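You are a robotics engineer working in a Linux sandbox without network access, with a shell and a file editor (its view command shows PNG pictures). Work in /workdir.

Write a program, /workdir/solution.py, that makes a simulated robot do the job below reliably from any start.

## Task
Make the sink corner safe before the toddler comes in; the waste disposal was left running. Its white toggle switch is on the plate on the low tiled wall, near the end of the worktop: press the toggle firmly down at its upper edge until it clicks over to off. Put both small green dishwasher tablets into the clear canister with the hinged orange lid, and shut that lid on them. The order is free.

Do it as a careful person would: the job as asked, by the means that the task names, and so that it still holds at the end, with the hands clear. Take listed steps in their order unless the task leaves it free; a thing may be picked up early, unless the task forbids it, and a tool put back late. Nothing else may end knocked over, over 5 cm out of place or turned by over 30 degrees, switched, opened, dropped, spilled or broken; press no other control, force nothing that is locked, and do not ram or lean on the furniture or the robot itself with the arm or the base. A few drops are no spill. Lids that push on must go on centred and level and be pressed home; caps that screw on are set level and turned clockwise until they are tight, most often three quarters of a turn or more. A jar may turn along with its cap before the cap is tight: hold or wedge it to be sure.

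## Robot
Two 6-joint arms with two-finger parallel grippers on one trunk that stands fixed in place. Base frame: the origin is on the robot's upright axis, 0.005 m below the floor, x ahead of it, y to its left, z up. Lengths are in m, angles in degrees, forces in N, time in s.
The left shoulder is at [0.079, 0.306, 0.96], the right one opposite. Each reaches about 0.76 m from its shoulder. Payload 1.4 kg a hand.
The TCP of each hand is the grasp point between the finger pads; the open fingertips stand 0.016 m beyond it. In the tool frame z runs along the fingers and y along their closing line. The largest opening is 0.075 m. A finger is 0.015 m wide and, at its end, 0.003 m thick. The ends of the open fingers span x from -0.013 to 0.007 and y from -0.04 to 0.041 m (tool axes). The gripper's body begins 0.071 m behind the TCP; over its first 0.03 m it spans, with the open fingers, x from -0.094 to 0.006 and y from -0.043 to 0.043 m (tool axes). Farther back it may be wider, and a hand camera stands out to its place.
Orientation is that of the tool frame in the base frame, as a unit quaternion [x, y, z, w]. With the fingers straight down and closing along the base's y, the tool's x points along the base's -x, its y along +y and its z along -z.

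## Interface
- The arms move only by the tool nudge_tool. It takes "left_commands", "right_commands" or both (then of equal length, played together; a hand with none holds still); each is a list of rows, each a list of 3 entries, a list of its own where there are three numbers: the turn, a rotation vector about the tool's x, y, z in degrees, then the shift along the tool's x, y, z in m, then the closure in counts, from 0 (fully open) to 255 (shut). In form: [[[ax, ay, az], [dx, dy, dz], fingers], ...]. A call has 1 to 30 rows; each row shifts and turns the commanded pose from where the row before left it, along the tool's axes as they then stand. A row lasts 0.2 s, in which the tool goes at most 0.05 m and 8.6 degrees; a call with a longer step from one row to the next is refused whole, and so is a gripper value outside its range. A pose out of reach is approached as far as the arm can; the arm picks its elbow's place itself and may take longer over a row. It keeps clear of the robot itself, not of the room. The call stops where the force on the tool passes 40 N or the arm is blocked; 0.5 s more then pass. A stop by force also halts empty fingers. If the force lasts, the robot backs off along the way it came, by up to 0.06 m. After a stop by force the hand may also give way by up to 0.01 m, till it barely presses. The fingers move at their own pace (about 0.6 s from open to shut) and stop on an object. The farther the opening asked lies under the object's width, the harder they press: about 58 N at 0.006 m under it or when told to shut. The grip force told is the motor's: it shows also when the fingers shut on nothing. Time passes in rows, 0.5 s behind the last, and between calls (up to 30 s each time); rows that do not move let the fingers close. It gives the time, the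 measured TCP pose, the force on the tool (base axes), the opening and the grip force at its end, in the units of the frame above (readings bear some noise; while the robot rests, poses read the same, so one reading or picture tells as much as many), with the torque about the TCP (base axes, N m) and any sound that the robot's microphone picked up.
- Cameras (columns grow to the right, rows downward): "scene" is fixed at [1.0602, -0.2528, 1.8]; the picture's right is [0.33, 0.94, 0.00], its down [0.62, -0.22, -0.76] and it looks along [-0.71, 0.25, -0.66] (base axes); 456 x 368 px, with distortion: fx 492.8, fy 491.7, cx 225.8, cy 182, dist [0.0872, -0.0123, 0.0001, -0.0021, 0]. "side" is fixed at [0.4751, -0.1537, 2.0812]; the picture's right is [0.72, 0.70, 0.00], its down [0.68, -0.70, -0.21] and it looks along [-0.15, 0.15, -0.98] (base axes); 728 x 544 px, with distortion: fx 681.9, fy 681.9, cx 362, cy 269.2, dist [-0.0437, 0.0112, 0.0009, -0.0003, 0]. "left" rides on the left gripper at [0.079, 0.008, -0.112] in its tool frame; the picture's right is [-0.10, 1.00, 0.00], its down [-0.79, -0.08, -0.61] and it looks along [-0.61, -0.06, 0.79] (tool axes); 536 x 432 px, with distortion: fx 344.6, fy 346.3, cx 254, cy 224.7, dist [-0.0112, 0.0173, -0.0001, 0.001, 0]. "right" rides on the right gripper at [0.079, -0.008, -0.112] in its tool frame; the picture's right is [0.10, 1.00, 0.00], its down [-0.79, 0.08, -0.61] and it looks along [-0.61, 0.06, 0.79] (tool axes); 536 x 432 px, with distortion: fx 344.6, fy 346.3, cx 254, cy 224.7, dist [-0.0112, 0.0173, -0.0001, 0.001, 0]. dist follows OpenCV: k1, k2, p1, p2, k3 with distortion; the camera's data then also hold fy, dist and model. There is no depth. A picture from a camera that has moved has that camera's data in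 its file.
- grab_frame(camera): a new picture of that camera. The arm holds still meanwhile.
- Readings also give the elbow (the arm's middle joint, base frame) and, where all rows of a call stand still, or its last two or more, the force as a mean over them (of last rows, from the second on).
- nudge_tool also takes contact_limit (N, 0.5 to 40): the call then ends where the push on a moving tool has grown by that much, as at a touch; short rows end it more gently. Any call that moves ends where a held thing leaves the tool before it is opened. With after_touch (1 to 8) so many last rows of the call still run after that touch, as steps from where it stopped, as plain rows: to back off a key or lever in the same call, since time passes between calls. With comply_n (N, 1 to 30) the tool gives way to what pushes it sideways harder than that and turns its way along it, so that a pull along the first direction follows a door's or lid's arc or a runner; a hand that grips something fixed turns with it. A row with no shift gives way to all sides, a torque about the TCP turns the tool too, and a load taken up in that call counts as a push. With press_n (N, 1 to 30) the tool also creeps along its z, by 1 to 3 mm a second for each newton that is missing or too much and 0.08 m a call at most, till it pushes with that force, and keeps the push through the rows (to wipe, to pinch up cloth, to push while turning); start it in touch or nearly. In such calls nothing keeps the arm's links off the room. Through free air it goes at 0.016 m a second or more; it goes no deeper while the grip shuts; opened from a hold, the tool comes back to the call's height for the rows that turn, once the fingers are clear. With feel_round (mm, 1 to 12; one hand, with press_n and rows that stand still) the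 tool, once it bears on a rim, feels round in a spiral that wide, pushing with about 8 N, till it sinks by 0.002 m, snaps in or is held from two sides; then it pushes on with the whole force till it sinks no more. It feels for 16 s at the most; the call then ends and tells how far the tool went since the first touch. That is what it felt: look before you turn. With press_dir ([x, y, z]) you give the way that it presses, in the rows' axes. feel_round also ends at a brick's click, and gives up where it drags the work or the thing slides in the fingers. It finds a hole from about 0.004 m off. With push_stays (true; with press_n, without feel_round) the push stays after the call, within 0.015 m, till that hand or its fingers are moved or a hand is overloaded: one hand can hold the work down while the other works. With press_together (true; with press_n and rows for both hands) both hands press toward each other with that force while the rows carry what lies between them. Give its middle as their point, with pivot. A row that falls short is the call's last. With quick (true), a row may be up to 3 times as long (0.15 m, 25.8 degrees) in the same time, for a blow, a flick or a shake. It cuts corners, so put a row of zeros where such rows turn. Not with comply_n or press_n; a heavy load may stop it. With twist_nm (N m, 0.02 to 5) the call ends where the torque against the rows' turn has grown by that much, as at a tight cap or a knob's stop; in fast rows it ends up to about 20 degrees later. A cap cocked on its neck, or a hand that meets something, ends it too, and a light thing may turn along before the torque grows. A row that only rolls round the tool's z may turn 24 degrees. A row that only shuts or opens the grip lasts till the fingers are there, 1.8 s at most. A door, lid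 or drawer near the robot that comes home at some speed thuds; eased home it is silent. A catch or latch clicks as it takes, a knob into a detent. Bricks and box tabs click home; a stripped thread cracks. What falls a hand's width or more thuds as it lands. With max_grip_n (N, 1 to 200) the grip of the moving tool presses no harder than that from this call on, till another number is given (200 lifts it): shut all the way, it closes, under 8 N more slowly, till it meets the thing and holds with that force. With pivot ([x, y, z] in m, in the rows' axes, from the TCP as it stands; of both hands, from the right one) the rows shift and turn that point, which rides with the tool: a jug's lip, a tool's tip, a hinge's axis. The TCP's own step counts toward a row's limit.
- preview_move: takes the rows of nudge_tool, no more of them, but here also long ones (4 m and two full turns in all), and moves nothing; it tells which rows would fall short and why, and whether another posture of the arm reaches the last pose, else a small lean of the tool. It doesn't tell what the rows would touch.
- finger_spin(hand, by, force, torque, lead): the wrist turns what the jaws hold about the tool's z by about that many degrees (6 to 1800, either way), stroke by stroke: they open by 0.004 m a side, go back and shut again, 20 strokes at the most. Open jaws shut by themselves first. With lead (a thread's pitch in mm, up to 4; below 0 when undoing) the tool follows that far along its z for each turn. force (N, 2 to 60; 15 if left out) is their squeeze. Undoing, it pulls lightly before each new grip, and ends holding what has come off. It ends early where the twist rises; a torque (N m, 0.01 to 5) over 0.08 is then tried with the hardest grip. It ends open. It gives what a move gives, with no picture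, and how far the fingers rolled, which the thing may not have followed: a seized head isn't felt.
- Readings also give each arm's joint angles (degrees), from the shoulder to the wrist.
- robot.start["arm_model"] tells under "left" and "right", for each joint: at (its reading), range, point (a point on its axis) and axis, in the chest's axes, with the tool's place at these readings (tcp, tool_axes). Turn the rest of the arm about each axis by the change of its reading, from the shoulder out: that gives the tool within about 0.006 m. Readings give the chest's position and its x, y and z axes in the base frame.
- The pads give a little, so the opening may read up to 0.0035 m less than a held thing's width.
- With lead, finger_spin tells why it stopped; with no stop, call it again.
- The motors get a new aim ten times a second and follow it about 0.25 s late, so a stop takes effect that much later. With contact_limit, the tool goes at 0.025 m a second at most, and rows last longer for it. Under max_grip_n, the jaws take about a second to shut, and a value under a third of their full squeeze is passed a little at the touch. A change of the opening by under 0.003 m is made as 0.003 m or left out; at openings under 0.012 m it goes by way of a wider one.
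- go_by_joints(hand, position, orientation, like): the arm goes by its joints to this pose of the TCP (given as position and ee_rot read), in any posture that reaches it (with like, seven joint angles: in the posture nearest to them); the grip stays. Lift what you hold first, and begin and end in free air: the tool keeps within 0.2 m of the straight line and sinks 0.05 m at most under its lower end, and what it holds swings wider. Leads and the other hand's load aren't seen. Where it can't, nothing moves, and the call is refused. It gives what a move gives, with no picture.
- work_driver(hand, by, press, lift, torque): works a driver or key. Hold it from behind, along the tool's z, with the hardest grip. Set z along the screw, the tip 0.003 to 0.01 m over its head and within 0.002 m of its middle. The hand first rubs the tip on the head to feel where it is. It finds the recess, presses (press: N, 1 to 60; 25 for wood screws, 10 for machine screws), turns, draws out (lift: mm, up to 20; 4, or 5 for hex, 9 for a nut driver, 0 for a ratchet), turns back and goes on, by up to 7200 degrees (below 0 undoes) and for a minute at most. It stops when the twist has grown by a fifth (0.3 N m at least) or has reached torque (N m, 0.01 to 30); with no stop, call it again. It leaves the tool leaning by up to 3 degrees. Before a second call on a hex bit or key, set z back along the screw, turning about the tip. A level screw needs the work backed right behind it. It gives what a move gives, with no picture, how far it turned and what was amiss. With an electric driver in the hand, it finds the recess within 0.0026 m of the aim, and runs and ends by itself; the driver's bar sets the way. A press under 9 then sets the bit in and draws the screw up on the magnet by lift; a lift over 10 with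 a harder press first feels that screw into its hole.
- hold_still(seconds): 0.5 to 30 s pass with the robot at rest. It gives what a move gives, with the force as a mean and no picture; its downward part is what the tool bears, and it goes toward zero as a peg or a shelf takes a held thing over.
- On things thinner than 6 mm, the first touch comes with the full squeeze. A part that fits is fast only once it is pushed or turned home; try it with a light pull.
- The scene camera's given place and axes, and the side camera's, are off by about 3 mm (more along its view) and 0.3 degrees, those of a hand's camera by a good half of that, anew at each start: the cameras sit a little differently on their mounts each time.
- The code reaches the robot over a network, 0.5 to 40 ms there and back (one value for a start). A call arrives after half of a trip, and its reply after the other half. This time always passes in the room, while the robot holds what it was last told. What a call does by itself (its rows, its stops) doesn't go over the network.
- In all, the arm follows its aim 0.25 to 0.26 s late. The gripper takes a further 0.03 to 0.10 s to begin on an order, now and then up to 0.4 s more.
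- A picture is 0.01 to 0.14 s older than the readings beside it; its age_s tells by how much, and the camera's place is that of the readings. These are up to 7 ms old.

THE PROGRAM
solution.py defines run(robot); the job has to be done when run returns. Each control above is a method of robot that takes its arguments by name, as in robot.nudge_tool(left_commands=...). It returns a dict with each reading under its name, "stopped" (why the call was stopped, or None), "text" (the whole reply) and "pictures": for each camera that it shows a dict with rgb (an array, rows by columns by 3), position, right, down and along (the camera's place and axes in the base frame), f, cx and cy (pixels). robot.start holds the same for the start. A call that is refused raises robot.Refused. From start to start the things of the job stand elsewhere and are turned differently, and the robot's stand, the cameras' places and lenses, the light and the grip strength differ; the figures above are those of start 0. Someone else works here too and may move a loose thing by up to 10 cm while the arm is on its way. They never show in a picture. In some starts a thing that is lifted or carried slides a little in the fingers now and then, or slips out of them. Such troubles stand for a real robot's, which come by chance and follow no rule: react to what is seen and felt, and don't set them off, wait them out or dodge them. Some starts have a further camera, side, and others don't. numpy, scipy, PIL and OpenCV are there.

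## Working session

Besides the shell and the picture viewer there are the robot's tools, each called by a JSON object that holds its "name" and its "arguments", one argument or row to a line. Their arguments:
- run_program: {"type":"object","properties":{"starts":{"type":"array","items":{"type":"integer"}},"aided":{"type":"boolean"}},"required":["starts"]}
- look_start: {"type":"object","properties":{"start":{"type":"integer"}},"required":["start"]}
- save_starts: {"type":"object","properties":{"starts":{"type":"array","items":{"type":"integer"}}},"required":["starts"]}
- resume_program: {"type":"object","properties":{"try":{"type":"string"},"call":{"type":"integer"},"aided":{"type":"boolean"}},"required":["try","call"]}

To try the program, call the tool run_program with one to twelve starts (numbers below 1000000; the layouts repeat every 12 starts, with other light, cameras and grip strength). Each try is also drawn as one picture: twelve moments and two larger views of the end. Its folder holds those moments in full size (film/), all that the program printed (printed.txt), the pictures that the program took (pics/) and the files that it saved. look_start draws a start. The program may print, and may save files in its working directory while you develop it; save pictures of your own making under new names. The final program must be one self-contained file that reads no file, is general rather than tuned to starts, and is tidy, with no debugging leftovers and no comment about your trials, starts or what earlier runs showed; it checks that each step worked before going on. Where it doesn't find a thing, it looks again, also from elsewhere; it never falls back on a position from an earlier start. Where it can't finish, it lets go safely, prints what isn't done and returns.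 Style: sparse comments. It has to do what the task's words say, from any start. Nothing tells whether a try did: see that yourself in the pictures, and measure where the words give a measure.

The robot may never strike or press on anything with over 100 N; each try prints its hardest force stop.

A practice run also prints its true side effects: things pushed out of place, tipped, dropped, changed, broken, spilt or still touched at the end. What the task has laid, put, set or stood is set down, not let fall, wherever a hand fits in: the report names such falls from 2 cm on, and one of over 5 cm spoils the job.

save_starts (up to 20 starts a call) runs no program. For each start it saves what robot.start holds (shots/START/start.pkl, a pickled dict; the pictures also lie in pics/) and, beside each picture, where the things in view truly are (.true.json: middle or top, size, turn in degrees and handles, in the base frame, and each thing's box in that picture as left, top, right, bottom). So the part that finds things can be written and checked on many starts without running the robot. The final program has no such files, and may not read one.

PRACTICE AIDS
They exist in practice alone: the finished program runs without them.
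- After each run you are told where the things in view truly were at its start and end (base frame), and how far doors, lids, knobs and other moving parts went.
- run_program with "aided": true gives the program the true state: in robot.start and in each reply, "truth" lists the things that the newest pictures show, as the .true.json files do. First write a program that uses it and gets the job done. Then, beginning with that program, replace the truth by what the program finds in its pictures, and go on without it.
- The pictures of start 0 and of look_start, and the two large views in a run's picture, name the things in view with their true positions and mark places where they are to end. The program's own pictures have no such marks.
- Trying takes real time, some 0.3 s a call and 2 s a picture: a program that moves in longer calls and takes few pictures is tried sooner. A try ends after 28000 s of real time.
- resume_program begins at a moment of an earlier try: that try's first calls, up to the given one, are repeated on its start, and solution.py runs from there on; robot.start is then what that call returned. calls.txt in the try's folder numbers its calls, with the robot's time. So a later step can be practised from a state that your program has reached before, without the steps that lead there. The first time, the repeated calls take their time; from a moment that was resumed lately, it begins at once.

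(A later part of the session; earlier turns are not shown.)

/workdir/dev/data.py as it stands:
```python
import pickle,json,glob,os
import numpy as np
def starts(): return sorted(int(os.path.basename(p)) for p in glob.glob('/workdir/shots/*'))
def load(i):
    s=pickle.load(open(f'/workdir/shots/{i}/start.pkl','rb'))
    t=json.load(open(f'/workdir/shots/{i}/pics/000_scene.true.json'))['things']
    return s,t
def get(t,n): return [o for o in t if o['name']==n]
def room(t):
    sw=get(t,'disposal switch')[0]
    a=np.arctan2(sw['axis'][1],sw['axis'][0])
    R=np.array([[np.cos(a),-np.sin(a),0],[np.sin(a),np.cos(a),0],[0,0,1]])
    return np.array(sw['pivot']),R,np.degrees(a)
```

```bash
cd /workdir; cat >> dev/data.py <<'E'
def proj(p,X):
    X=np.asarray(X,float)-p['position']
    x=X@p['right'];y=X@p['down'];z=X@p['along']
    x=x/z;y=y/z;r2=x*x+y*y
    k1,k2,p1,p2,k3=p['dist']
    g=1+k1*r2+k2*r2*r2+k3*r2**3
    return np.stack([p['cx']+p['f']*(x*g+2*p1*x*y+p2*(r2+2*x*x)),p['cy']+p['fy']*(y*g+p1*(r2+2*y*y)+2*p2*x*y)],-1)
def montage(L,n,path):
    from PIL import Image
    L=[Image.fromarray(i) if isinstance(i,np.ndarray) else i for i in L]
    W=max(i.size[0] for i in L);H=max(i.size[1] for i in L)
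    m=Image.new('RGB',(W*n,H*((len(L)+n-1)//n)))
    for k,i in enumerate(L): m.paste(i,((k%n)*W,(k//n)*H))
    m.save(path)
E
python3 -c "
import sys;sys.path.insert(0,'dev')
from data import *
from PIL import Image
def crop(i,cam,name,r,Z=400):
    s,t=load(i);cx,cy=proj(s['pictures'][cam],get(t,name)[0]['centre']).astype(int)
    return Image.fromarray(s['pictures'][cam]['rgb']).crop((cx-r,cy-r,cx+r,cy+r)).resize((Z,Z),Image.BICUBIC)
L=[crop(1,'side','disposal switch',70),crop(7,'side','disposal switch',70),crop(2,'scene','disposal switch',50),crop(4,'scene','disposal switch',70),
crop(1,'side','vacuum canister lid',90),crop(2,'scene','vacuum canister lid',60),crop(7,'side','vacuum canister lid',100),crop(6,'side','vacuum canister lid',80)]
montage(L,4,'pics/z.png')
"
```

```text
(no output)
```

View /workdir/pics/z.png

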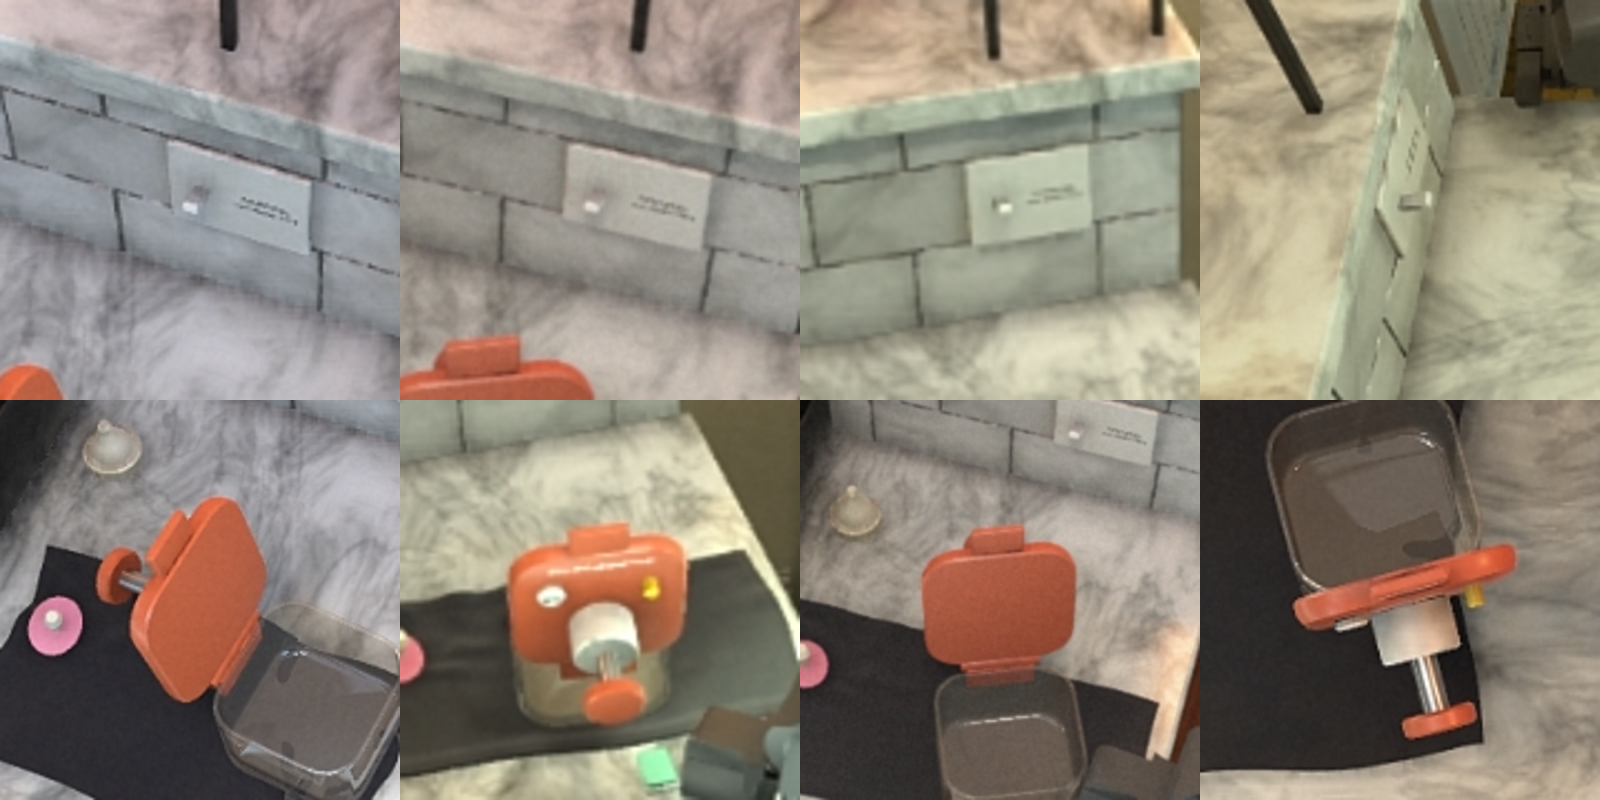

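```bash
cd /workdir; cat > dev/base0.py <<'E'
import pickle
import numpy as np
from scipy.spatial.transform import Rotation as Rot
np.set_printoptions(precision=4,suppress=True,linewidth=200)
def unit(v):
    v=np.asarray(v,float);return v/np.linalg.norm(v)
def frame(z,x):
    z=unit(z);x=unit(np.asarray(x,float)-z*np.dot(x,z));return np.stack([x,np.cross(z,x),z],1)
def pose(r,h): return np.array(r[h+'_position']),Rot.from_quat(r[h+'_ee_rot']).as_matrix()
def rows(p0,R0,p1,R1,g,v=0.04,w=7.5):
    rv=Rot.from_matrix(R0.T@R1).as_rotvec()
    n=int(max(1,np.ceil(np.linalg.norm(p1-p0)/v),np.ceil(np.degrees(np.linalg.norm(rv))/w)))
    out=[];R=R0;dR=Rot.from_rotvec(rv/n).as_matrix()
    for k in range(n):
        out.append([np.degrees(rv/n).tolist(),(R.T@(p1-p0)/n).tolist(),g]);R=R@dR
    return out
def get(t,n): return [o for o in t if o['name']==n]
def things(r):
    t=r['truth'];return t['things'] if isinstance(t,dict) else t
def room(t):
    sw=get(t,'disposal switch')[0]
    a=np.arctan2(sw['axis'][1],sw['axis'][0])
    return np.array(sw['pivot']),Rot.from_euler('z',a).as_matrix()
E
cat dev/base0.py > solution.py; cat >> solution.py <<'E'
def run(robot):
    s=robot.start;log=[]
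    print(type(s['truth']))
    o,W=room(things(s))
    cmd={h:pose(s,h) for h in('left','right')}
    def go(h,p,R,g=0,**k):
        rr=rows(*cmd[h],np.array(p),R,g)
        r=robot.nudge_tool(**{h+'_commands':rr},**k);cmd[h]=(np.array(p),R)
        q,Q=pose(r,h)
        print(h,len(rr),'t',r['t'],'err',q-p,np.degrees(Rot.from_matrix(Q@R.T).as_rotvec()),r['stopped'],list(r['pictures']),r[h+'_wrist_force'],r[h+'_joint angles'])
        log.append(r);return r
    def snap(c):
        r=robot.grab_frame(camera=c);log.append(r);return r
    D=frame([0,0,-1],[-1,0,0])
    p,R=cmd['left'];r=go('left',[p[0],p[1],1.2],D);print(r['text']);print(list(r))
    r=snap('left');print(r['text']);print(list(r))
    for i in range(2): go('left',*cmd['left'])
    r=robot.preview_move(left_commands=[[[0,0,0],[-.2,0,0],0],[[0,0,0],[-.3,0,0],0]]);print(r)
    p,R=cmd['right'];go('right',[p[0],p[1],1.2],D);snap('right')
    R=W@frame([0.35,-0.55,-0.6],[-0.3,0.3,-1]) 
    R=W@frame([0.1,-0.25,-1],[-0.55,0.8,0])
    go('right',o+W@[-0.12,0.15,0.03],R);snap('right');snap('side');snap('scene')
    go('right',o+W@[-0.12,0.15,0.03],R,255);snap('right')
    go('right',o+W@[-0.3,0.15,0.2],R,0)
    go('left',[0.5,0.17,1.1],D);snap('left');snap('side');snap('scene')
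    go('left',[0.42,0.17,1.2],D)
    go('left',[0.45,-0.05,1.15],D);snap('left');snap('side');snap('scene')
    go('left',[0.42,0.17,1.2],D)
    R=frame([0,0,-1],[0,1,0])
    go('left',[0.62,0.12,1.12],R);snap('left');snap('side');snap('scene')
    r=robot.hold_still(seconds=1);print(r['text'])
    pickle.dump(log,open('log.pkl','wb'))
E
```

```text
(no output)
```

{"name": "run_program", "arguments": {
  "starts": [1],
  "aided": true
}}

```text
start 1: the program ran to its end; ended at 18 s after 29 calls; force stops 0; side effects: none; picture: runs/003_start1/film.png
truly, at the start (base frame, m): disposal switch middle [0.645, -0.319, 1.04], turned to 40.0 degrees (shut 0.0, open 40.0); dishwasher tablet middle [0.683, 0.143, 0.928], turned 150.0 degrees; vacuum canister middle [0.557, -0.053, 0.97], turned -92.0 degrees; dishwasher tablet middle [0.525, 0.189, 0.928], turned 35.0 degrees; vacuum canister lid middle [0.642, -0.055, 1.081], turned to 100.0 degrees (shut 0.0, open 100.0); drying mat middle [0.655, -0.023, 0.924], its own corners [[0.849, -0.109, 0.926], [0.83, 0.082, 0.925], [0.482, 0.066, 0.923], [0.495, -0.123, 0.923]], 92% lying open; dishwasher program dial middle [0.812, 0.228, 0.803], turned to 0.0 degrees (shut 0.0, open 240.0)
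truly, at the end (base frame, m): disposal switch middle [0.645, -0.319, 1.04], turned to 40.0 degrees (shut 0.0, open 40.0); dishwasher tablet middle [0.683, 0.143, 0.928], turned 150.0 degrees; vacuum canister middle [0.557, -0.053, 0.97], turned -92.0 degrees; dishwasher tablet middle [0.525, 0.189, 0.928], turned 35.0 degrees; vacuum canister lid middle [0.642, -0.055, 1.081], turned to 100.0 degrees (shut 0.0, open 100.0); dishwasher start button middle [0.535, 0.199, 0.797], slid to -0.0 (shut 0.0, open 0.002); vacuum canister release button middle [0.653, -0.091, 1.11], slid to -0.0 (shut 0.0, open 0.004); vacuum indicator peg middle [0.658, -0.019, 1.109], slid to -0.0 (shut 0.0, open 0.01); drying mat middle [0.655, -0.023, 0.924], its own corners [[0.849, -0.109, 0.926], [0.83, 0.082, 0.925], [0.482, 0.066, 0.923], [0.495, -0.123, 0.923]], 92% lying open; vacuum canister pump middle [0.715, -0.057, 1.057], slid to -0.0 (shut 0.0, open 0.03); dishwasher program dial middle [0.812, 0.228, 0.803], turned to 0.0 degrees (shut 0.0, open 240.0); shelf riser middle [0.582, -0.491, 1.235], turned 94.0 degrees
truly, parts that move: disposal switch turns from 0 (shut) to 40 (open) degrees: 40 at the start, 40 to 40 on the way, 40 at the end; vacuum canister lid turns from 0 (shut) to 100 (open) degrees: 100 at the start, 100 to 100 on the way, 100 at the end; dishwasher program dial turns from 0 (shut) to 240 (open) degrees: 0 at the start, 0 to 0 on the way, 0 at the end; vacuum indicator peg slides from 0 (shut) to 10 (open) mm: -0 at the start, -0 to -0 on the way, -0 at the end; dishwasher start button slides from 0 (shut) to 2 (open) mm: -0 at the start, -0 to -0 on the way, -0 at the end; vacuum canister release button slides from 0 (shut) to 4 (open) mm: -0 at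 the start, -0 to -0 on the way, -0 at the end; vacuum canister pump slides from 0 (shut) to 30 (open) mm: -0 at the start, -0 to -0 on the way, -0 at the end; dishwasher power button slides from 0 (shut) to 2 (open) mm: -0 at the start, -0 to -0 on the way, -0 at the end
ame': 'drying mat', 'centre': [0.655, -0.023, 0.924], 'corners': [[0.482, 0.066, 0.923], [0.495, -0.123, 0.923], [0.849, -0.109, 0.926], [0.83, 0.082, 0.925]], 'top_z': 0.94, 'own_corners': [[0.849, -0.109, 0.926], [0.83, 0.082, 0.925], [0.482, 0.066, 0.923], [0.495, -0.123, 0.923]], 'lies_open': 0.92}, {'name': 'vacuum indicator peg', 'centre': [0.658, -0.019, 1.109], 'moves': 'slides', 'axis': [-0.99, 0.03, 0.17], 'now': -0.0, 'shut_open': [0.0, 0.01]}], 'pictures': {}}
right 8 t 4.3 err [-0.0007  0.0015 -0.1655] [ 0.4584 -0.6875  0.    ] None [] [-4.6, -0.5, -2.6] [0.0, 4.4, 0.0, 87.4, 87.5, 89.6, 0.0]
right 8 t 6.5 err [-0.0308 -0.0125 -0.1248] [-0.9387  3.7456  3.4725] None [] [-18.6, -6.9, 7.7] [13.7, 45.2, 0.0, 49.4, 85.1, 104.6, 60.8]
right 1 t 7.7 err [-0.0037  0.0079 -0.1289] [ 2.1733 -2.2487  1.7245] None [] [-7.3, -0.6, 8.4] [14.8, 46.7, 0.0, 47.6, 79.6, 103.2, 63.8]
right 7 t 9.5 err [ 0.0466  0.0013 -0.2078] [-0.0497 -0.543   0.3095] None [] [4.7, 1.7, 2.3] [17.9, 17.2, 0.0, 72.5, 87.6, 105.1, 68.3]
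left 5 t 11.1 err [-0.0249  0.0247 -0.1602] [ 1.4894  2.1768 -0.5729] None [] [-9.0, 7.6, 8.8] [13.3, 56.4, 0.0, 30.8, 95.3, 91.0, 12.7]
left 4 t 12.3 err [ 0.035   0.0027 -0.2495] [ 0.5729  0.4584 -0.8021] None [] [6.2, -1.7, 1.1] [16.4, 46.6, 0.0, 45.9, 88.0, 90.4, 15.6]
left 6 t 13.2 err [ 0.0071  0.2061 -0.1939] [ 0.     -1.2604 -0.5729] None [] [3.5, -1.2, 1.5] [18.3, 47.1, 0.0, 43.5, 88.2, 90.4, 17.7]
left 6 t 15.1 err [ 0.0135  0.1778 -0.2143] [ 0.     -0.2292  0.    ] None [] [1.8, 0.1, -0.3] [-6.6, 35.2, 0.0, 57.0, 87.6, 90.0, -6.5]
left 12 t 16.0 err [-0.1745  0.2239 -0.1326] [-1.1512 -1.3283 82.8844] None [] [-6.5, 0.1, -2.5] [-5.2, 36.9, 0.0, 53.6, 87.8, 89.8, -12.3]
t: 17.7
left_position: [0.4455, 0.3439, 0.9874]
left_ee_rot: [0.062, 0.998, 0.001, 0.015]
left_wrist_force: [-6.5, -0.6, -2.2]
left_mean force: [-6.25, -0.33, -2.23]
left_ft_torque: [0.07, -0.01, 0.04]
left_width: 0.0749
left_gripper_force: 0.0
left_joint angles: [-5.2, 36.9, 0.0, 53.6, 87.8, 89.8, -12.3]
left_elbow: [0.2381, 0.3159, 1.1708]
right_position: [0.3828, -0.2, 1.028]
right_ee_rot: [0.425, 0.895, -0.08, 0.107]
right_wrist_force: [4.5, 1.0, 2.0]
right_mean force: [4.3, 1.08, 2.04]
right_ft_torque: [-0.04, -0.02, 0.02]
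right_width: 0.0749
right_gripper_force: 0.1
right_joint angles: [17.9, 17.2, 0.0, 72.5, 87.6, 105.1, 68.3]
right_elbow: [0.1532, -0.2701, 1.212]
chest position: [0.0001, -0.0, 0.9599]
chest axes: [[1.0, 0.0, 0.0], [0.0, 1.0, 0.0], [0.0, 0.0, 1.0]]
```

```bash
cd /workdir; ls . dev runs runs/003_start1 runs/003_start1/pics; cut -c1-700 runs/003_start1/printed.txt | head -60; cut -c1-200 runs/003_start1/calls.txt | head -12
```

```text
.:
dev
pics
runs
shots
solution.py
start0

dev:
base0.py
data.py

runs:
003_start1

runs/003_start1:
calls.txt
film
film.png
log.pkl
pics
printed.txt
solution.py

runs/003_start1/pics:
000_left.json
000_left.png
000_right.json
000_right.png
000_scene.json
000_scene.png
000_side.json
000_side.png
002_left.json
002_left.png
007_right.json
007_right.png
010_right.json
010_right.png
011_side.json
011_side.png
012_scene.json
012_scene.png
014_right.json
014_right.png
017_left.json
017_left.png
018_side.json
018_side.png
019_scene.json
019_scene.png
022_left.json
022_left.png
023_side.json
023_side.png
024_scene.json
024_scene.png
027_left.json
027_left.png
028_side.json
028_side.png
029_scene.json
029_scene.png
<class 'list'>
left 8 t 1.4 err [-0.0013 -0.0003 -0.1953] [-0.3438  0.8021 -0.5729] None [] [-2.9, 0.9, -2.9] [0.3, 25.8, 0.0, 67.3, 87.6, 89.7, -0.2]
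t: 1.4
left_position: [0.3958, 0.2976, 1.0047]
left_ee_rot: [0.005, 1.0, -0.003, -0.007]
left_wrist_force: [-2.9, 0.9, -2.9]
left_ft_torque: [0.02, -0.03, 0.0]
left_width: 0.0749
left_gripper_force: 0.1
left_joint angles: [0.3, 25.8, 0.0, 67.3, 87.6, 89.7, -0.2]
left_elbow: [0.1952, 0.299, 1.1979]
left hand out of reach, approached as far as the arm can: row 4 (row 4: joint 4 at its end (1 is at the shoulder); short by 0.038 m and 0.0 degrees)
right_position: [0.3066, -0.3008, 0.8847]
right_ee_rot: [0.001, 1.0, 0.003, 0.003]
right_wrist_force: [-0.7, 0.3, -0.1]
right_ft_torque: [0.03, -0.01, 0.0]
right_width: 0.0749
right_gripper_force: 0.1
right_joint angles: [-0.4, 7.8, 0.0, 118.4, 53.4, 89.6, -0.3]
right_elbow: [0.116, -0.3001, 1.222]
left joints allow a turn about the tool's z of: [120.0, -120.0]
chest position: [0.0001, -0.0, 0.9599]
chest axes: [[1.0, 0.0, 0.0], [0.0, 1.0, 0.0], [0.0, 0.0, 1.0]]
['stopped', 'text', 't', 'left_position', 'left_ee_rot', 'left_wrist_force', 'left_ft_torque', 'left_width', 'left_gripper_force', 'left_joint angles', 'left_elbow', 'left hand out of reach, approached as far as the arm can', 'right_position', 'right_ee_rot', 'right_wrist_force', 'right_ft_torque', 'right_width', 'right_gripper_force', 'right_joint angles', 'right_elbow', "left joints allow a turn about the tool's z of", 'chest position', 'chest axes', 'truth', 'pictures']
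taken
['stopped', 'text', 'taken', 'truth', 'pictures']
left 1 t 2.2 err [-0.0012 -0.0003 -0.1953] [-0.3438  0.6875 -0.5729] None [] [-1.6, 0.2, -2.9] [0.3, 25.8, 0.0, 67.3, 87.6, 89.7, -0.3]
left 1 t 2.9 err [-0.0012 -0.0003 -0.1953] [-0.3438  0.6875 -0.5729] None [] [-1.2, -0.2, -2.2] [0.3, 25.8, 0.0, 67.3, 87.6, 89.7, -0.3]
{'stopped': None, 'text': 'left hand would fall short: row 1, 2 (row 1: joint 4 at its end (1 is at the shoulder); short by 0.195 m and 0.0 degrees; no clear posture reaches the last pose from here)', 'left hand would fall short': 'row 1, 2 (row 1: joint 4 at its end (1 is at the shoulder); short by 0.195 m and 0.0 degrees; no clear posture reaches the last pose from here)', 'truth': [{'name': 'disposal switch', 'centre': [0.645, -0.319, 1.04], 'handles': [[0.644, -0.311, 1.043]], 'moves': 'turns', 'axis': [1.0, 0.07, 0.0], 'pivot': [0.646, -0.33, 1.036], 'now': 40.0, 'shut_open': [0.0, 40.0]}, {'name': 'dishwasher tablet', 'centre': [0.683, 0.143, 0.928], 'size': [0.036, 0.026, 0.015], 'yaw
right 8 t 4.3 err [-0.0007  0.0015 -0.1655] [ 0.4584 -0.6875  0.    ] None [] [-4.6, -0.5, -2.6] [0.0, 4.4, 0.0, 87.4, 87.5, 89.6, 0.0]
right 8 t 6.5 err [-0.0308 -0.0125 -0.1248] [-0.9387  3.7456  3.4725] None [] [-18.6, -6.9, 7.7] [13.7, 45.2, 0.0, 49.4, 85.1, 104.6, 60.8]
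right 1 t 7.7 err [-0.0037  0.0079 -0.1289] [ 2.1733 -2.2487  1.7245] None [] [-7.3, -0.6, 8.4] [14.8, 46.7, 0.0, 47.6, 79.6, 103.2, 63.8]
right 7 t 9.5 err [ 0.0466  0.0013 -0.2078] [-0.0497 -0.543   0.3095] None [] [4.7, 1.7, 2.3] [17.9, 17.2, 0.0, 72.5, 87.6, 105.1, 68.3]
left 5 t 11.1 err [-0.0249  0.0247 -0.1602] [ 1.4894  2.1768 -0.5729] None [] [-9.0, 7.6, 8.8] [13.3, 56.4, 0.0, 30.8, 95.3, 91.0, 12.7]
left 4 t 12.3 err [ 0.035   0.0027 -0.2495] [ 0.5729  0.4584 -0.8021] None [] [6.2, -1.7, 1.1] [16.4, 46.6, 0.0, 45.9, 88.0, 90.4, 15.6]
left 6 t 13.2 err [ 0.0071  0.2061 -0.1939] [ 0.     -1.2604 -0.5729] None [] [3.5, -1.2, 1.5] [18.3, 47.1, 0.0, 43.5, 88.2, 90.4, 17.7]
left 6 t 15.1 err [ 0.0135  0.1778 -0.2143] [ 0.     -0.2292  0.    ] None [] [1.8, 0.1, -0.3] [-6.6, 35.2, 0.0, 57.0, 87.6, 90.0, -6.5]
left 12 t 16.0 err [-0.1745  0.2239 -0.1326] [-1.1512 -1.3283 82.8844] None [] [-6.5, 0.1, -2.5] [-5.2, 36.9, 0.0, 53.6, 87.8, 89.8, -12.3]
t: 17.7
left_position: [0.4455, 0.3439, 0.9874]
left_ee_rot: [0.062, 0.998, 0.001, 0.015]
left_wrist_force: [-6.5, -0.6, -2.2]
left_mean force: [-6.25, -0.33, -2.23]
left_ft_torque: [0.07, -0.01, 0.04]
left_width: 0.0749
left_gripper_force: 0.0
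left_joint angles: [-5.2, 36.9, 0.0, 53.6, 87.8, 89.8, -12.3]
left_elbow: [0.2381, 0.3159, 1.1708]
right_position: [0.3828, -0.2, 1.028]
right_ee_rot: [0.425, 0.895, -0.08, 0.107]
right_wrist_force: [4.5, 1.0, 2.0]
right_mean force: [4.3, 1.08, 2.04]
right_ft_torque: [-0.04, -0.02, 0.02]
right_width: 0.0749
right_gripper_force: 0.1
right_joint angles: [17.9, 17.2, 0.0, 72.5, 87.6, 105.1, 68.3]
right_elbow: [0.1532, -0.2701, 1.212]
chest position: [0.0001, -0.0, 0.9599]
chest axes: [[1.0, 0.0, 0.0], [0.0, 1.0, 0.0], [0.0, 0.0, 1.0]]
1 1.4 s nudge_tool
2 1.4 s grab_frame
3 2.2 s nudge_tool
4 2.9 s nudge_tool
5 2.9 s preview_move
6 4.3 s nudge_tool
7 4.3 s grab_frame
8 6.5 s nudge_tool
9 6.5 s grab_frame
10 6.5 s grab_frame
11 6.6 s grab_frame
12 7.7 s nudge_tool
```

View /workdir/runs/003_start1/film.png

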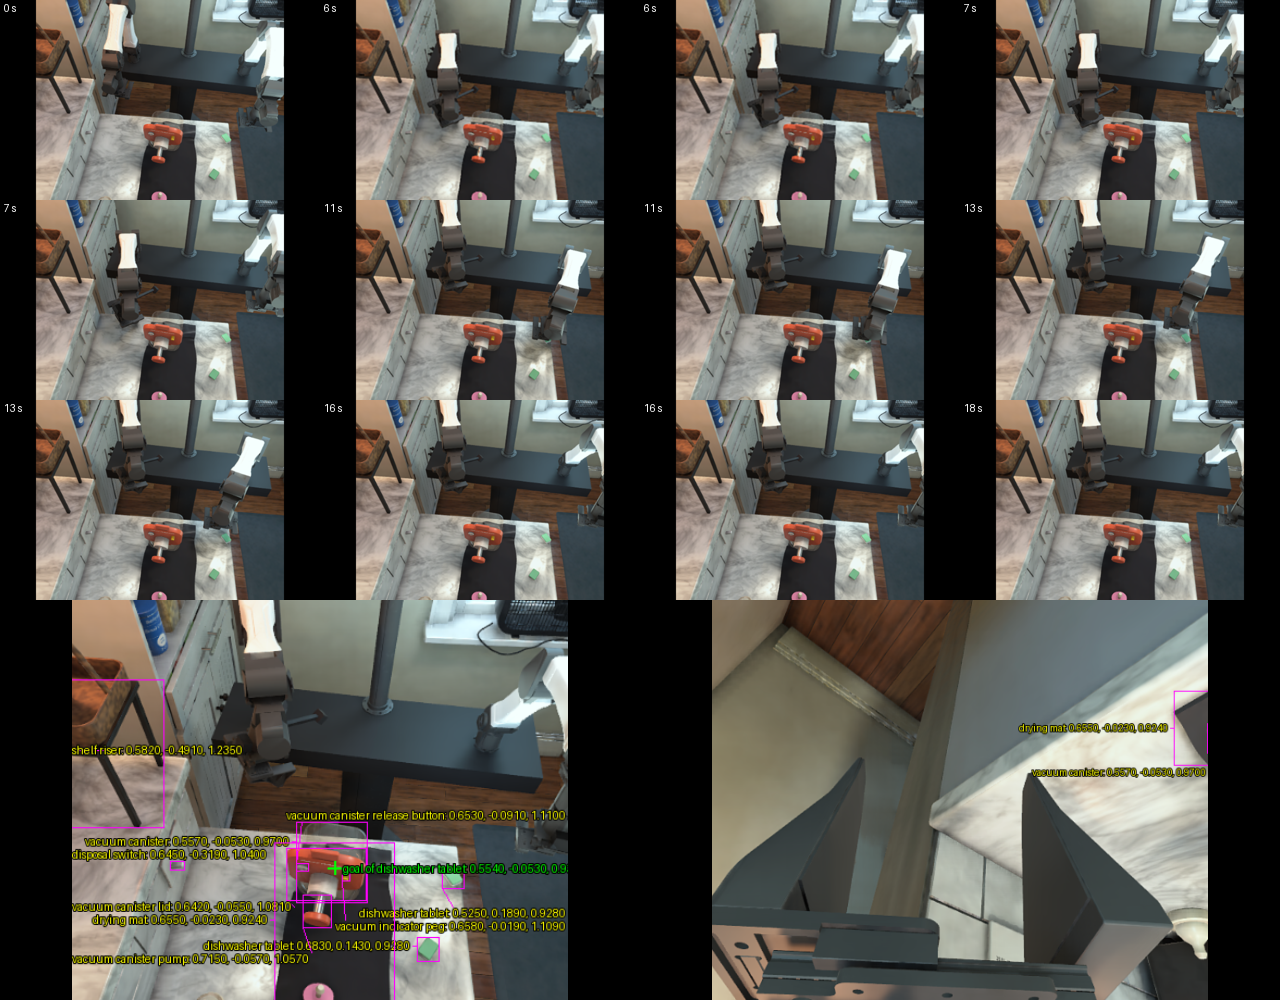

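```bash
cd /workdir; python3 -c "
import sys;sys.path.insert(0,'dev')
from data import *
np.set_printoptions(precision=4,suppress=True,linewidth=200)
for i in [0,1,8,10,19]:
  s,t=load(i)
  for h in ('left','right'):
    m=s['arm_model'][h];P=np.array(m['point']);A=np.array(m['axis']);T=np.array(m['tool_axes']);q=m['at']
    w=P[5]+A[5]*((P[4]-P[5])@A[5])
    rad=np.cross(A[1],[0,0,1])
    ang=lambda v:np.degrees(np.arctan2(v@rad,v[2]))%360
    print(i,h,np.array([(P[1]-P[0])@rad,np.linalg.norm(P[3]-P[1]),np.linalg.norm(P[4]-P[3]),np.linalg.norm(w-P[4])]),T@(m['tcp']-w),T@(P[6]-w),np.array([ang(P[3]-P[1])-q[1],ang(P[4]-P[3])-q[1]-q[3],ang(w-P[4])-q[1]-q[3]-q[4]]),np.array(m['tcp'])+s['chest position']-s[h+'_position'])
"
```

```text
0 left [0.02   0.264  0.2522 0.0739] [0.044  0.     0.1664] [-0.0001  0.      0.0354] [ -0.0052 -13.7616  -0.0119] [-0.0001  0.     -0.0002]
0 right [0.02   0.264  0.2523 0.0739] [ 0.0441 -0.      0.1663] [0.     0.     0.0354] [  0.0082 -13.7676   0.0036] [ 0.      0.     -0.0001]
1 left [0.02   0.264  0.2523 0.074 ] [0.044  0.     0.1663] [ 0.     -0.      0.0353] [ -0.0117 -13.7736   0.0035] [ 0.     -0.0002 -0.0003]
1 right [0.02   0.264  0.2523 0.074 ] [0.0439 0.     0.1664] [-0.0001 -0.      0.0353] [ -0.0072 -13.7428   0.0084] [ 0.0001  0.0001 -0.0002]
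8 left [0.02   0.264  0.2522 0.0741] [0.044  0.     0.1662] [-0.     -0.      0.0352] [ -0.0048 -13.7682   0.0011] [-0.0003  0.0002 -0.0002]
8 right [0.02   0.2639 0.2523 0.074 ] [ 0.044  -0.0001  0.1663] [ 0.0001 -0.      0.0353] [ -0.0007 -13.762    0.0065] [ 0.0001  0.0001 -0.0001]
10 left [0.02   0.264  0.2523 0.074 ] [0.044  0.     0.1662] [-0.     -0.0001  0.0353] [ -0.0068 -13.7619  -0.0015] [ 0.     -0.0001  0.0001]
10 right [0.02   0.264  0.2523 0.0741] [0.044  0.0001 0.1662] [-0.     -0.      0.0352] [ -0.002  -13.7742  -0.0043] [-0.0001 -0.0001 -0.0001]
19 left [0.02   0.264  0.2523 0.074 ] [ 0.044  -0.      0.1664] [ 0.     -0.0001  0.0353] [  0.011  -13.7641   0.008 ] [0.0002 0.     0.0001]
19 right [0.02   0.264  0.2522 0.074 ] [0.044  0.     0.1663] [-0.     -0.      0.0354] [  0.008  -13.7657  -0.0011] [ 0.0002 -0.0003 -0.0001]
```

{"name": "save_starts", "arguments": {
  "starts": [40,41,42,43,44,45,46,47,48,49,50,51,52,53,54,55,56,57,58,59]
}}

```text
shots/40: start.pkl, pics/000_scene.true.json, pics/000_right.true.json, pics/000_left.true.json, pics/000_side.true.json
shots/41: start.pkl, pics/000_scene.true.json, pics/000_right.true.json, pics/000_left.true.json, pics/000_side.true.json
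shots/42: start.pkl, pics/000_scene.true.json, pics/000_right.true.json, pics/000_left.true.json, pics/000_side.true.json
shots/43: start.pkl, pics/000_scene.true.json, pics/000_right.true.json, pics/000_left.true.json, pics/000_side.true.json
shots/44: start.pkl, pics/000_scene.true.json, pics/000_right.true.json, pics/000_left.true.json, pics/000_side.true.json
shots/45: start.pkl, pics/000_scene.true.json, pics/000_right.true.json, pics/000_left.true.json, pics/000_side.true.json
shots/46: start.pkl, pics/000_scene.true.json, pics/000_right.true.json, pics/000_left.true.json, pics/000_side.true.json
shots/47: start.pkl, pics/000_scene.true.json, pics/000_right.true.json, pics/000_left.true.json, pics/000_side.true.json
shots/48: start.pkl, pics/000_scene.true.json, pics/000_right.true.json, pics/000_left.true.json, pics/000_side.true.json
shots/49: start.pkl, pics/000_scene.true.json, pics/000_right.true.json, pics/000_left.true.json, pics/000_side.true.json
shots/50: start.pkl, pics/000_scene.true.json, pics/000_right.true.json, pics/000_left.true.json, pics/000_side.true.json
shots/51: start.pkl, pics/000_scene.true.json, pics/000_right.true.json, pics/000_left.true.json, pics/000_side.true.json
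shots/52: start.pkl, pics/000_scene.true.json, pics/000_right.true.json, pics/000_left.true.json, pics/000_side.true.json
shots/53: start.pkl, pics/000_scene.true.json, pics/000_right.true.json, pics/000_left.true.json, pics/000_side.true.json
shots/54: start.pkl, pics/000_scene.true.json, pics/000_right.true.json, pics/000_left.true.json, pics/000_side.true.json
shots/55: start.pkl, pics/000_scene.true.json, pics/000_right.true.json, pics/000_left.true.json, pics/000_side.true.json
shots/56: start.pkl, pics/000_scene.true.json, pics/000_right.true.json, pics/000_left.true.json, pics/000_side.true.json
shots/57: start.pkl, pics/000_scene.true.json, pics/000_right.true.json, pics/000_left.true.json, pics/000_side.true.json
shots/58: start.pkl, pics/000_scene.true.json, pics/000_right.true.json, pics/000_left.true.json, pics/000_side.true.json
shots/59: start.pkl, pics/000_scene.true.json, pics/000_right.true.json, pics/000_left.true.json, pics/000_side.true.json
```

{"name": "save_starts", "arguments": {
  "starts": [500000,500001,500002,500003,500004,500005,500006,500007,500008,500009,500010,500011,999900,999901,999902,999903,999904,999905,999906,999907]
}}

```text
shots/500000: start.pkl, pics/000_scene.true.json, pics/000_right.true.json, pics/000_left.true.json, pics/000_side.true.json
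shots/500001: start.pkl, pics/000_scene.true.json, pics/000_right.true.json, pics/000_left.true.json, pics/000_side.true.json
shots/500002: start.pkl, pics/000_scene.true.json, pics/000_right.true.json, pics/000_left.true.json, pics/000_side.true.json
shots/500003: start.pkl, pics/000_scene.true.json, pics/000_right.true.json, pics/000_left.true.json, pics/000_side.true.json
shots/500004: start.pkl, pics/000_scene.true.json, pics/000_right.true.json, pics/000_left.true.json, pics/000_side.true.json
shots/500005: start.pkl, pics/000_scene.true.json, pics/000_right.true.json, pics/000_left.true.json, pics/000_side.true.json
shots/500006: start.pkl, pics/000_scene.true.json, pics/000_right.true.json, pics/000_left.true.json, pics/000_side.true.json
shots/500007: start.pkl, pics/000_scene.true.json, pics/000_right.true.json, pics/000_left.true.json, pics/000_side.true.json
shots/500008: start.pkl, pics/000_scene.true.json, pics/000_right.true.json, pics/000_left.true.json, pics/000_side.true.json
shots/500009: start.pkl, pics/000_scene.true.json, pics/000_right.true.json, pics/000_left.true.json, pics/000_side.true.json
shots/500010: start.pkl, pics/000_scene.true.json, pics/000_right.true.json, pics/000_left.true.json, pics/000_side.true.json
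shots/500011: start.pkl, pics/000_scene.true.json, pics/000_right.true.json, pics/000_left.true.json, pics/000_side.true.json
shots/999900: start.pkl, pics/000_scene.true.json, pics/000_right.true.json, pics/000_left.true.json, pics/000_side.true.json
shots/999901: start.pkl, pics/000_scene.true.json, pics/000_right.true.json, pics/000_left.true.json, pics/000_side.true.json
shots/999902: start.pkl, pics/000_scene.true.json, pics/000_right.true.json, pics/000_left.true.json, pics/000_side.true.json
shots/999903: start.pkl, pics/000_scene.true.json, pics/000_right.true.json, pics/000_left.true.json, pics/000_side.true.json
shots/999904: start.pkl, pics/000_scene.true.json, pics/000_right.true.json, pics/000_left.true.json, pics/000_side.true.json
shots/999905: start.pkl, pics/000_scene.true.json, pics/000_right.true.json, pics/000_left.true.json, pics/000_side.true.json
shots/999906: start.pkl, pics/000_scene.true.json, pics/000_right.true.json, pics/000_left.true.json, pics/000_side.true.json
shots/999907: start.pkl, pics/000_scene.true.json, pics/000_right.true.json, pics/000_left.true.json, pics/000_side.true.json
```

```bash
cd /workdir; python3 -c "
import sys;sys.path.insert(0,'dev')
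from data import *
np.set_printoptions(precision=2,suppress=True,linewidth=200)
G={}
for i in starts():
    s,t=load(i)
    if 'side' not in s['pictures']: print('noside',i)
    o,R,a=room(t)
    k=(i%12,round(a),round(o[0],2).item(),round(o[1],2).item())
    G.setdefault(k,[]).append(i)
for k in sorted(G):
    s,t=load(G[k][0]);o,R,a=room(t)
    d=lambda p:np.array([np.hypot(p[0]-.06,p[1]-y) for y in(.3,-.3)])
    c=get(t,'vacuum canister')[0]
    print(k[:2],G[k][:2],len(G[k]),'sw',d(o),'can',d(c['centre']),'tab',*[d(x['centre']) for x in get(t,'dishwasher tablet')],'z0 %.2f %.2f'%(s['left_position'][2],s['right_position'][2]))
"
```

```text
(0, 1) [0, 12] 7 sw [0.71 0.42] can [0.48 0.51] tab [0.54 0.71] [0.46 0.7 ] z0 0.89 0.77
(1, 4) [37] 1 sw [0.89 0.51] can [0.61 0.43] tab [0.59 0.63] [0.43 0.53] z0 0.89 0.88
(1, 4) [1, 49] 2 sw [0.86 0.59] can [0.61 0.55] tab [0.64 0.76] [0.48 0.67] z0 0.89 0.88
(1, 49) [13, 25] 4 sw [0.8  0.76] can [0.51 0.6 ] tab [0.41 0.73] [0.28 0.59] z0 0.89 0.88
(2, 41) [14] 1 sw [0.82 0.67] can [0.52 0.61] tab [0.49 0.82] [0.4 0.6] z0 0.89 0.88
(2, 41) [50, 500006] 2 sw [1.   0.72] can [0.68 0.55] tab [0.57 0.69] [0.56 0.5 ] z0 0.89 0.88
(2, 41) [2, 26] 4 sw [0.85 0.76] can [0.57 0.71] tab [0.58 0.91] [0.46 0.7 ] z0 0.89 0.88
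(3, -1) [3, 15] 7 sw [0.8  0.49] can [0.52 0.54] tab [0.62 0.78] [0.41 0.64] z0 0.89 0.88
(4, -4) [4] 1 sw [0.81 0.47] can [0.52 0.49] tab [0.65 0.73] [0.44 0.57] z0 0.88 0.88
(4, 41) [16, 999904] 2 sw [0.81 0.72] can [0.49 0.61] tab [0.48 0.78] [0.34 0.57] z0 0.89 0.88
(4, 41) [28, 40] 4 sw [0.9  0.77] can [0.58 0.61] tab [0.55 0.77] [0.43 0.56] z0 0.89 0.88
(5, 7) [5, 17] 7 sw [0.79 0.49] can [0.63 0.53] tab [0.6  0.77] [0.53 0.68] z0 0.88 0.88
(6, -3) [30] 1 sw [0.75 0.42] can [0.59 0.52] tab [0.64 0.8 ] [0.49 0.64] z0 0.88 1.04
(6, 42) [18, 42] 3 sw [0.76 0.67] can [0.52 0.63] tab [0.44 0.82] [0.34 0.65] z0 0.88 0.88
(6, 42) [6, 500010] 3 sw [0.79 0.76] can [0.57 0.73] tab [0.53 0.92] [0.42 0.75] z0 0.88 0.88
(7, 3) [31, 43] 3 sw [0.77 0.44] can [0.5  0.48] tab [0.65 0.81] [0.46 0.66] z0 1.03 1.03
(7, 3) [999907] 1 sw [0.76 0.48] can [0.51 0.56] tab [0.69 0.88] [0.5  0.73] z0 1.03 1.03
(7, 3) [7] 1 sw [1.11 0.63] can [0.8  0.46] tab [0.84 0.72] [0.7  0.53] z0 0.89 0.88
(7, 48) [19, 55] 2 sw [0.78 0.82] can [0.49 0.73] tab [0.58 1.01] [0.41 0.82] z0 1.04 0.88
(8, -5) [8, 20] 6 sw [0.76 0.43] can [0.53 0.59] tab [0.54 0.73] [0.36 0.57] z0 0.89 0.55
(9, 43) [9, 57] 3 sw [0.83 0.72] can [0.61 0.57] tab [0.52 0.86] [0.34 0.56] z0 0.89 0.88
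(9, 43) [21, 33] 3 sw [0.8  0.74] can [0.58 0.61] tab [0.54 0.92] [0.32 0.62] z0 0.89 0.88
(10, 5) [10, 22] 6 sw [0.75 0.5 ] can [0.55 0.51] tab [0.61 0.82] [0.5  0.76] z0 1.03 1.03
(11, -1) [23, 47] 2 sw [0.85 0.58] can [0.58 0.58] tab [0.77 0.91] [0.57 0.68] z0 0.88 0.88
(11, 45) [11, 35] 3 sw [0.88 0.78] can [0.55 0.58] tab [0.53 0.85] [0.44 0.62] z0 0.88 0.88
(11, 45) [500003] 1 sw [0.79 0.85] can [0.5  0.73] tab [0.6  1.03] [0.42 0.79] z0 0.88 0.88
```

```bash
cd /workdir; cat > dev/ortho.py <<'E'
import sys;sys.path.insert(0,'/workdir/dev')
from data import *
import cv2
V=[]
for i in starts():
    s,t=load(i);o,R,a=room(t)
    for c in('scene','side'): V.append((s['pictures'][c],o,R))
def ortho(org,u,v,ur,vr,res,cond=lambda c:True,step=0.05):
    us=np.arange(ur[0],ur[1],res*np.sign(ur[1]-ur[0]));vs=np.arange(vr[0],vr[1],res*np.sign(vr[1]-vr[0]))
    P=np.array(org)+us[None,:,None]*np.array(u)+vs[:,None,None]*np.array(v)
    acc=np.zeros(P.shape);n=np.zeros(P.shape[:2])
    for p,o,R in V:
        if not cond(R.T@(p['position']-o)): continue
        uv=proj(p,P@R.T+o).astype(np.float32);h,w=p['rgb'].shape[:2]
        m=(uv[...,0]>0)&(uv[...,0]<w-1)&(uv[...,1]>0)&(uv[...,1]<h-1)
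        acc+=cv2.remap(p['rgb'],uv[...,0],uv[...,1],cv2.INTER_LINEAR)*m[...,None];n+=m
    im=np.clip(acc/np.maximum(n,1)[...,None]*1.15,0,255).astype(np.uint8)
    for x in np.arange(-2,2,step):
        k=int(round((x-us[0])/(us[1]-us[0])))
        if 0<=k<len(us):
            im[::6,k]=(0,255,255);cv2.putText(im,'%.2f'%x,(k-14,10),0,0.33,(255,255,0))
        k=int(round((x-vs[0])/(vs[1]-vs[0])))
        if 0<=k<len(vs):
            im[k,::6]=(0,255,255);cv2.putText(im,'%.2f'%x,(0,k),0,0.33,(255,255,0))
    return im
if __name__=='__main__':
    a=ortho([0,0,-0.1155],[1,0,0],[0,1,0],(-.25,.7),(.7,-.1),0.0012)
    b=ortho([0,0,0.108],[1,0,0],[0,1,0],(-.35,.6),(.15,-.65),0.0012)
    c=ortho([0,0,0],[1,0,0],[0,0,1],(.38,-.25),(.2,-.2),0.0008,lambda c:c[1]>.5)
    d=ortho([-.17,0,0],[0,1,0],[0,0,1],(.7,-.25),(.2,-.4),0.0012,lambda c:c[0]<-.4)
    montage([a,b,c,d],2,'/workdir/pics/z.png')
E
python3 dev/ortho.py
```

```text
(no output)
```

View /workdir/pics/z.png

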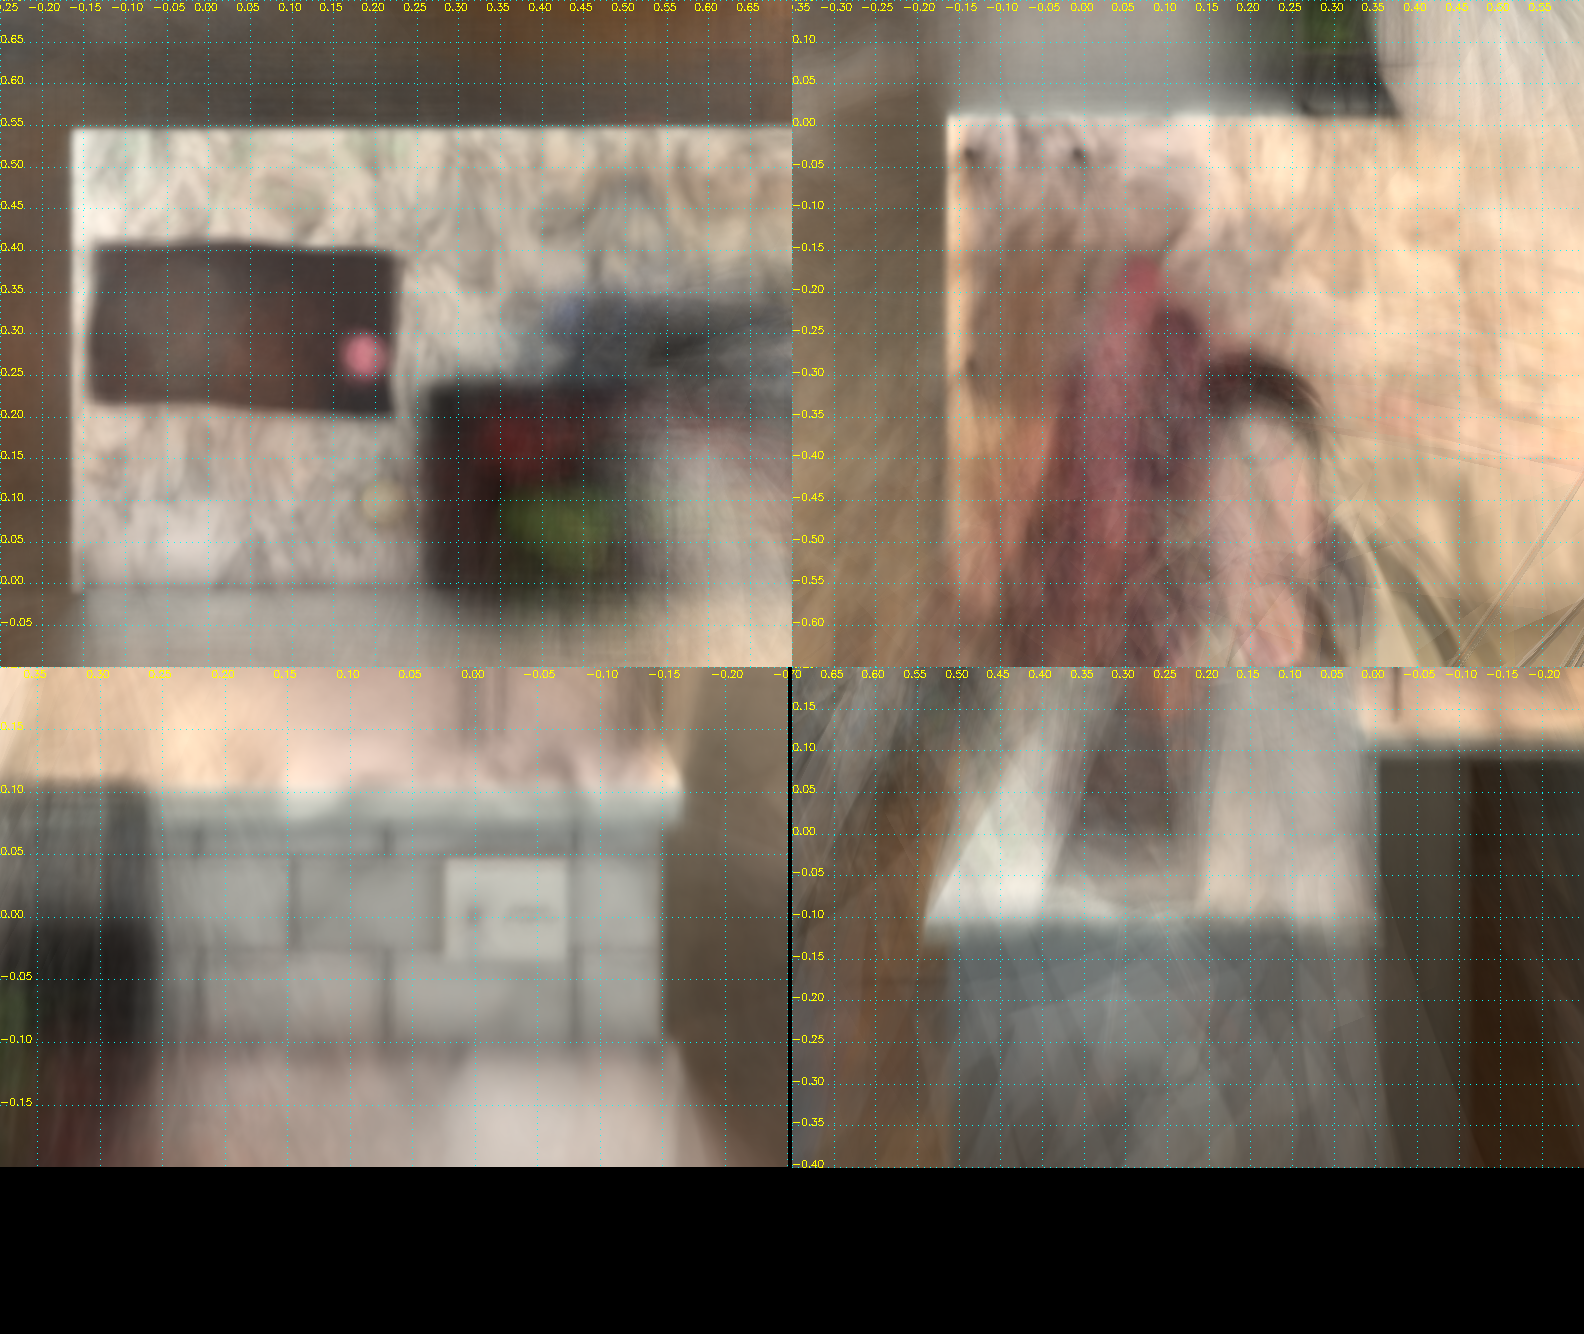

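```bash
cd /workdir; cat > dev/o2.py <<'E'
from ortho import *
import ortho as O
a=ortho([0,0,-1.026],[1,0,0],[0,1,0],(-1.6,.6),(1.7,-.7),0.0035,step=0.2)
b=ortho([0,-0.2,0],[1,0,0],[0,0,1],(.2,-1.3),(.6,-1.05),0.0024,lambda c:c[1]>.4,step=0.1)
c=ortho([0,-0.035,0],[1,0,0],[0,0,1],(.3,-.3),(.6,0),0.001,lambda c:c[1]>.4)
O.V[:]=[(p,np.zeros(3),np.eye(3)) for p,o,R in O.V]
d=ortho([0,0,0.895],[1,0,0],[0,1,0],(-.4,.4),(.5,-.5),0.0016,step=0.1)
montage([a,b,c,d],2,'/workdir/pics/z.png')
E
cd dev; python3 o2.py; python3 -c "
from data import *
L=[load(i)[0]['pictures'][c]['rgb'] for i,c in [(8,'right'),(10,'right'),(12,'scene'),(20,'scene'),(32,'scene'),(19,'scene')]]
montage(L,3,'/workdir/pics/y.png')"
```

```text
(no output)
```

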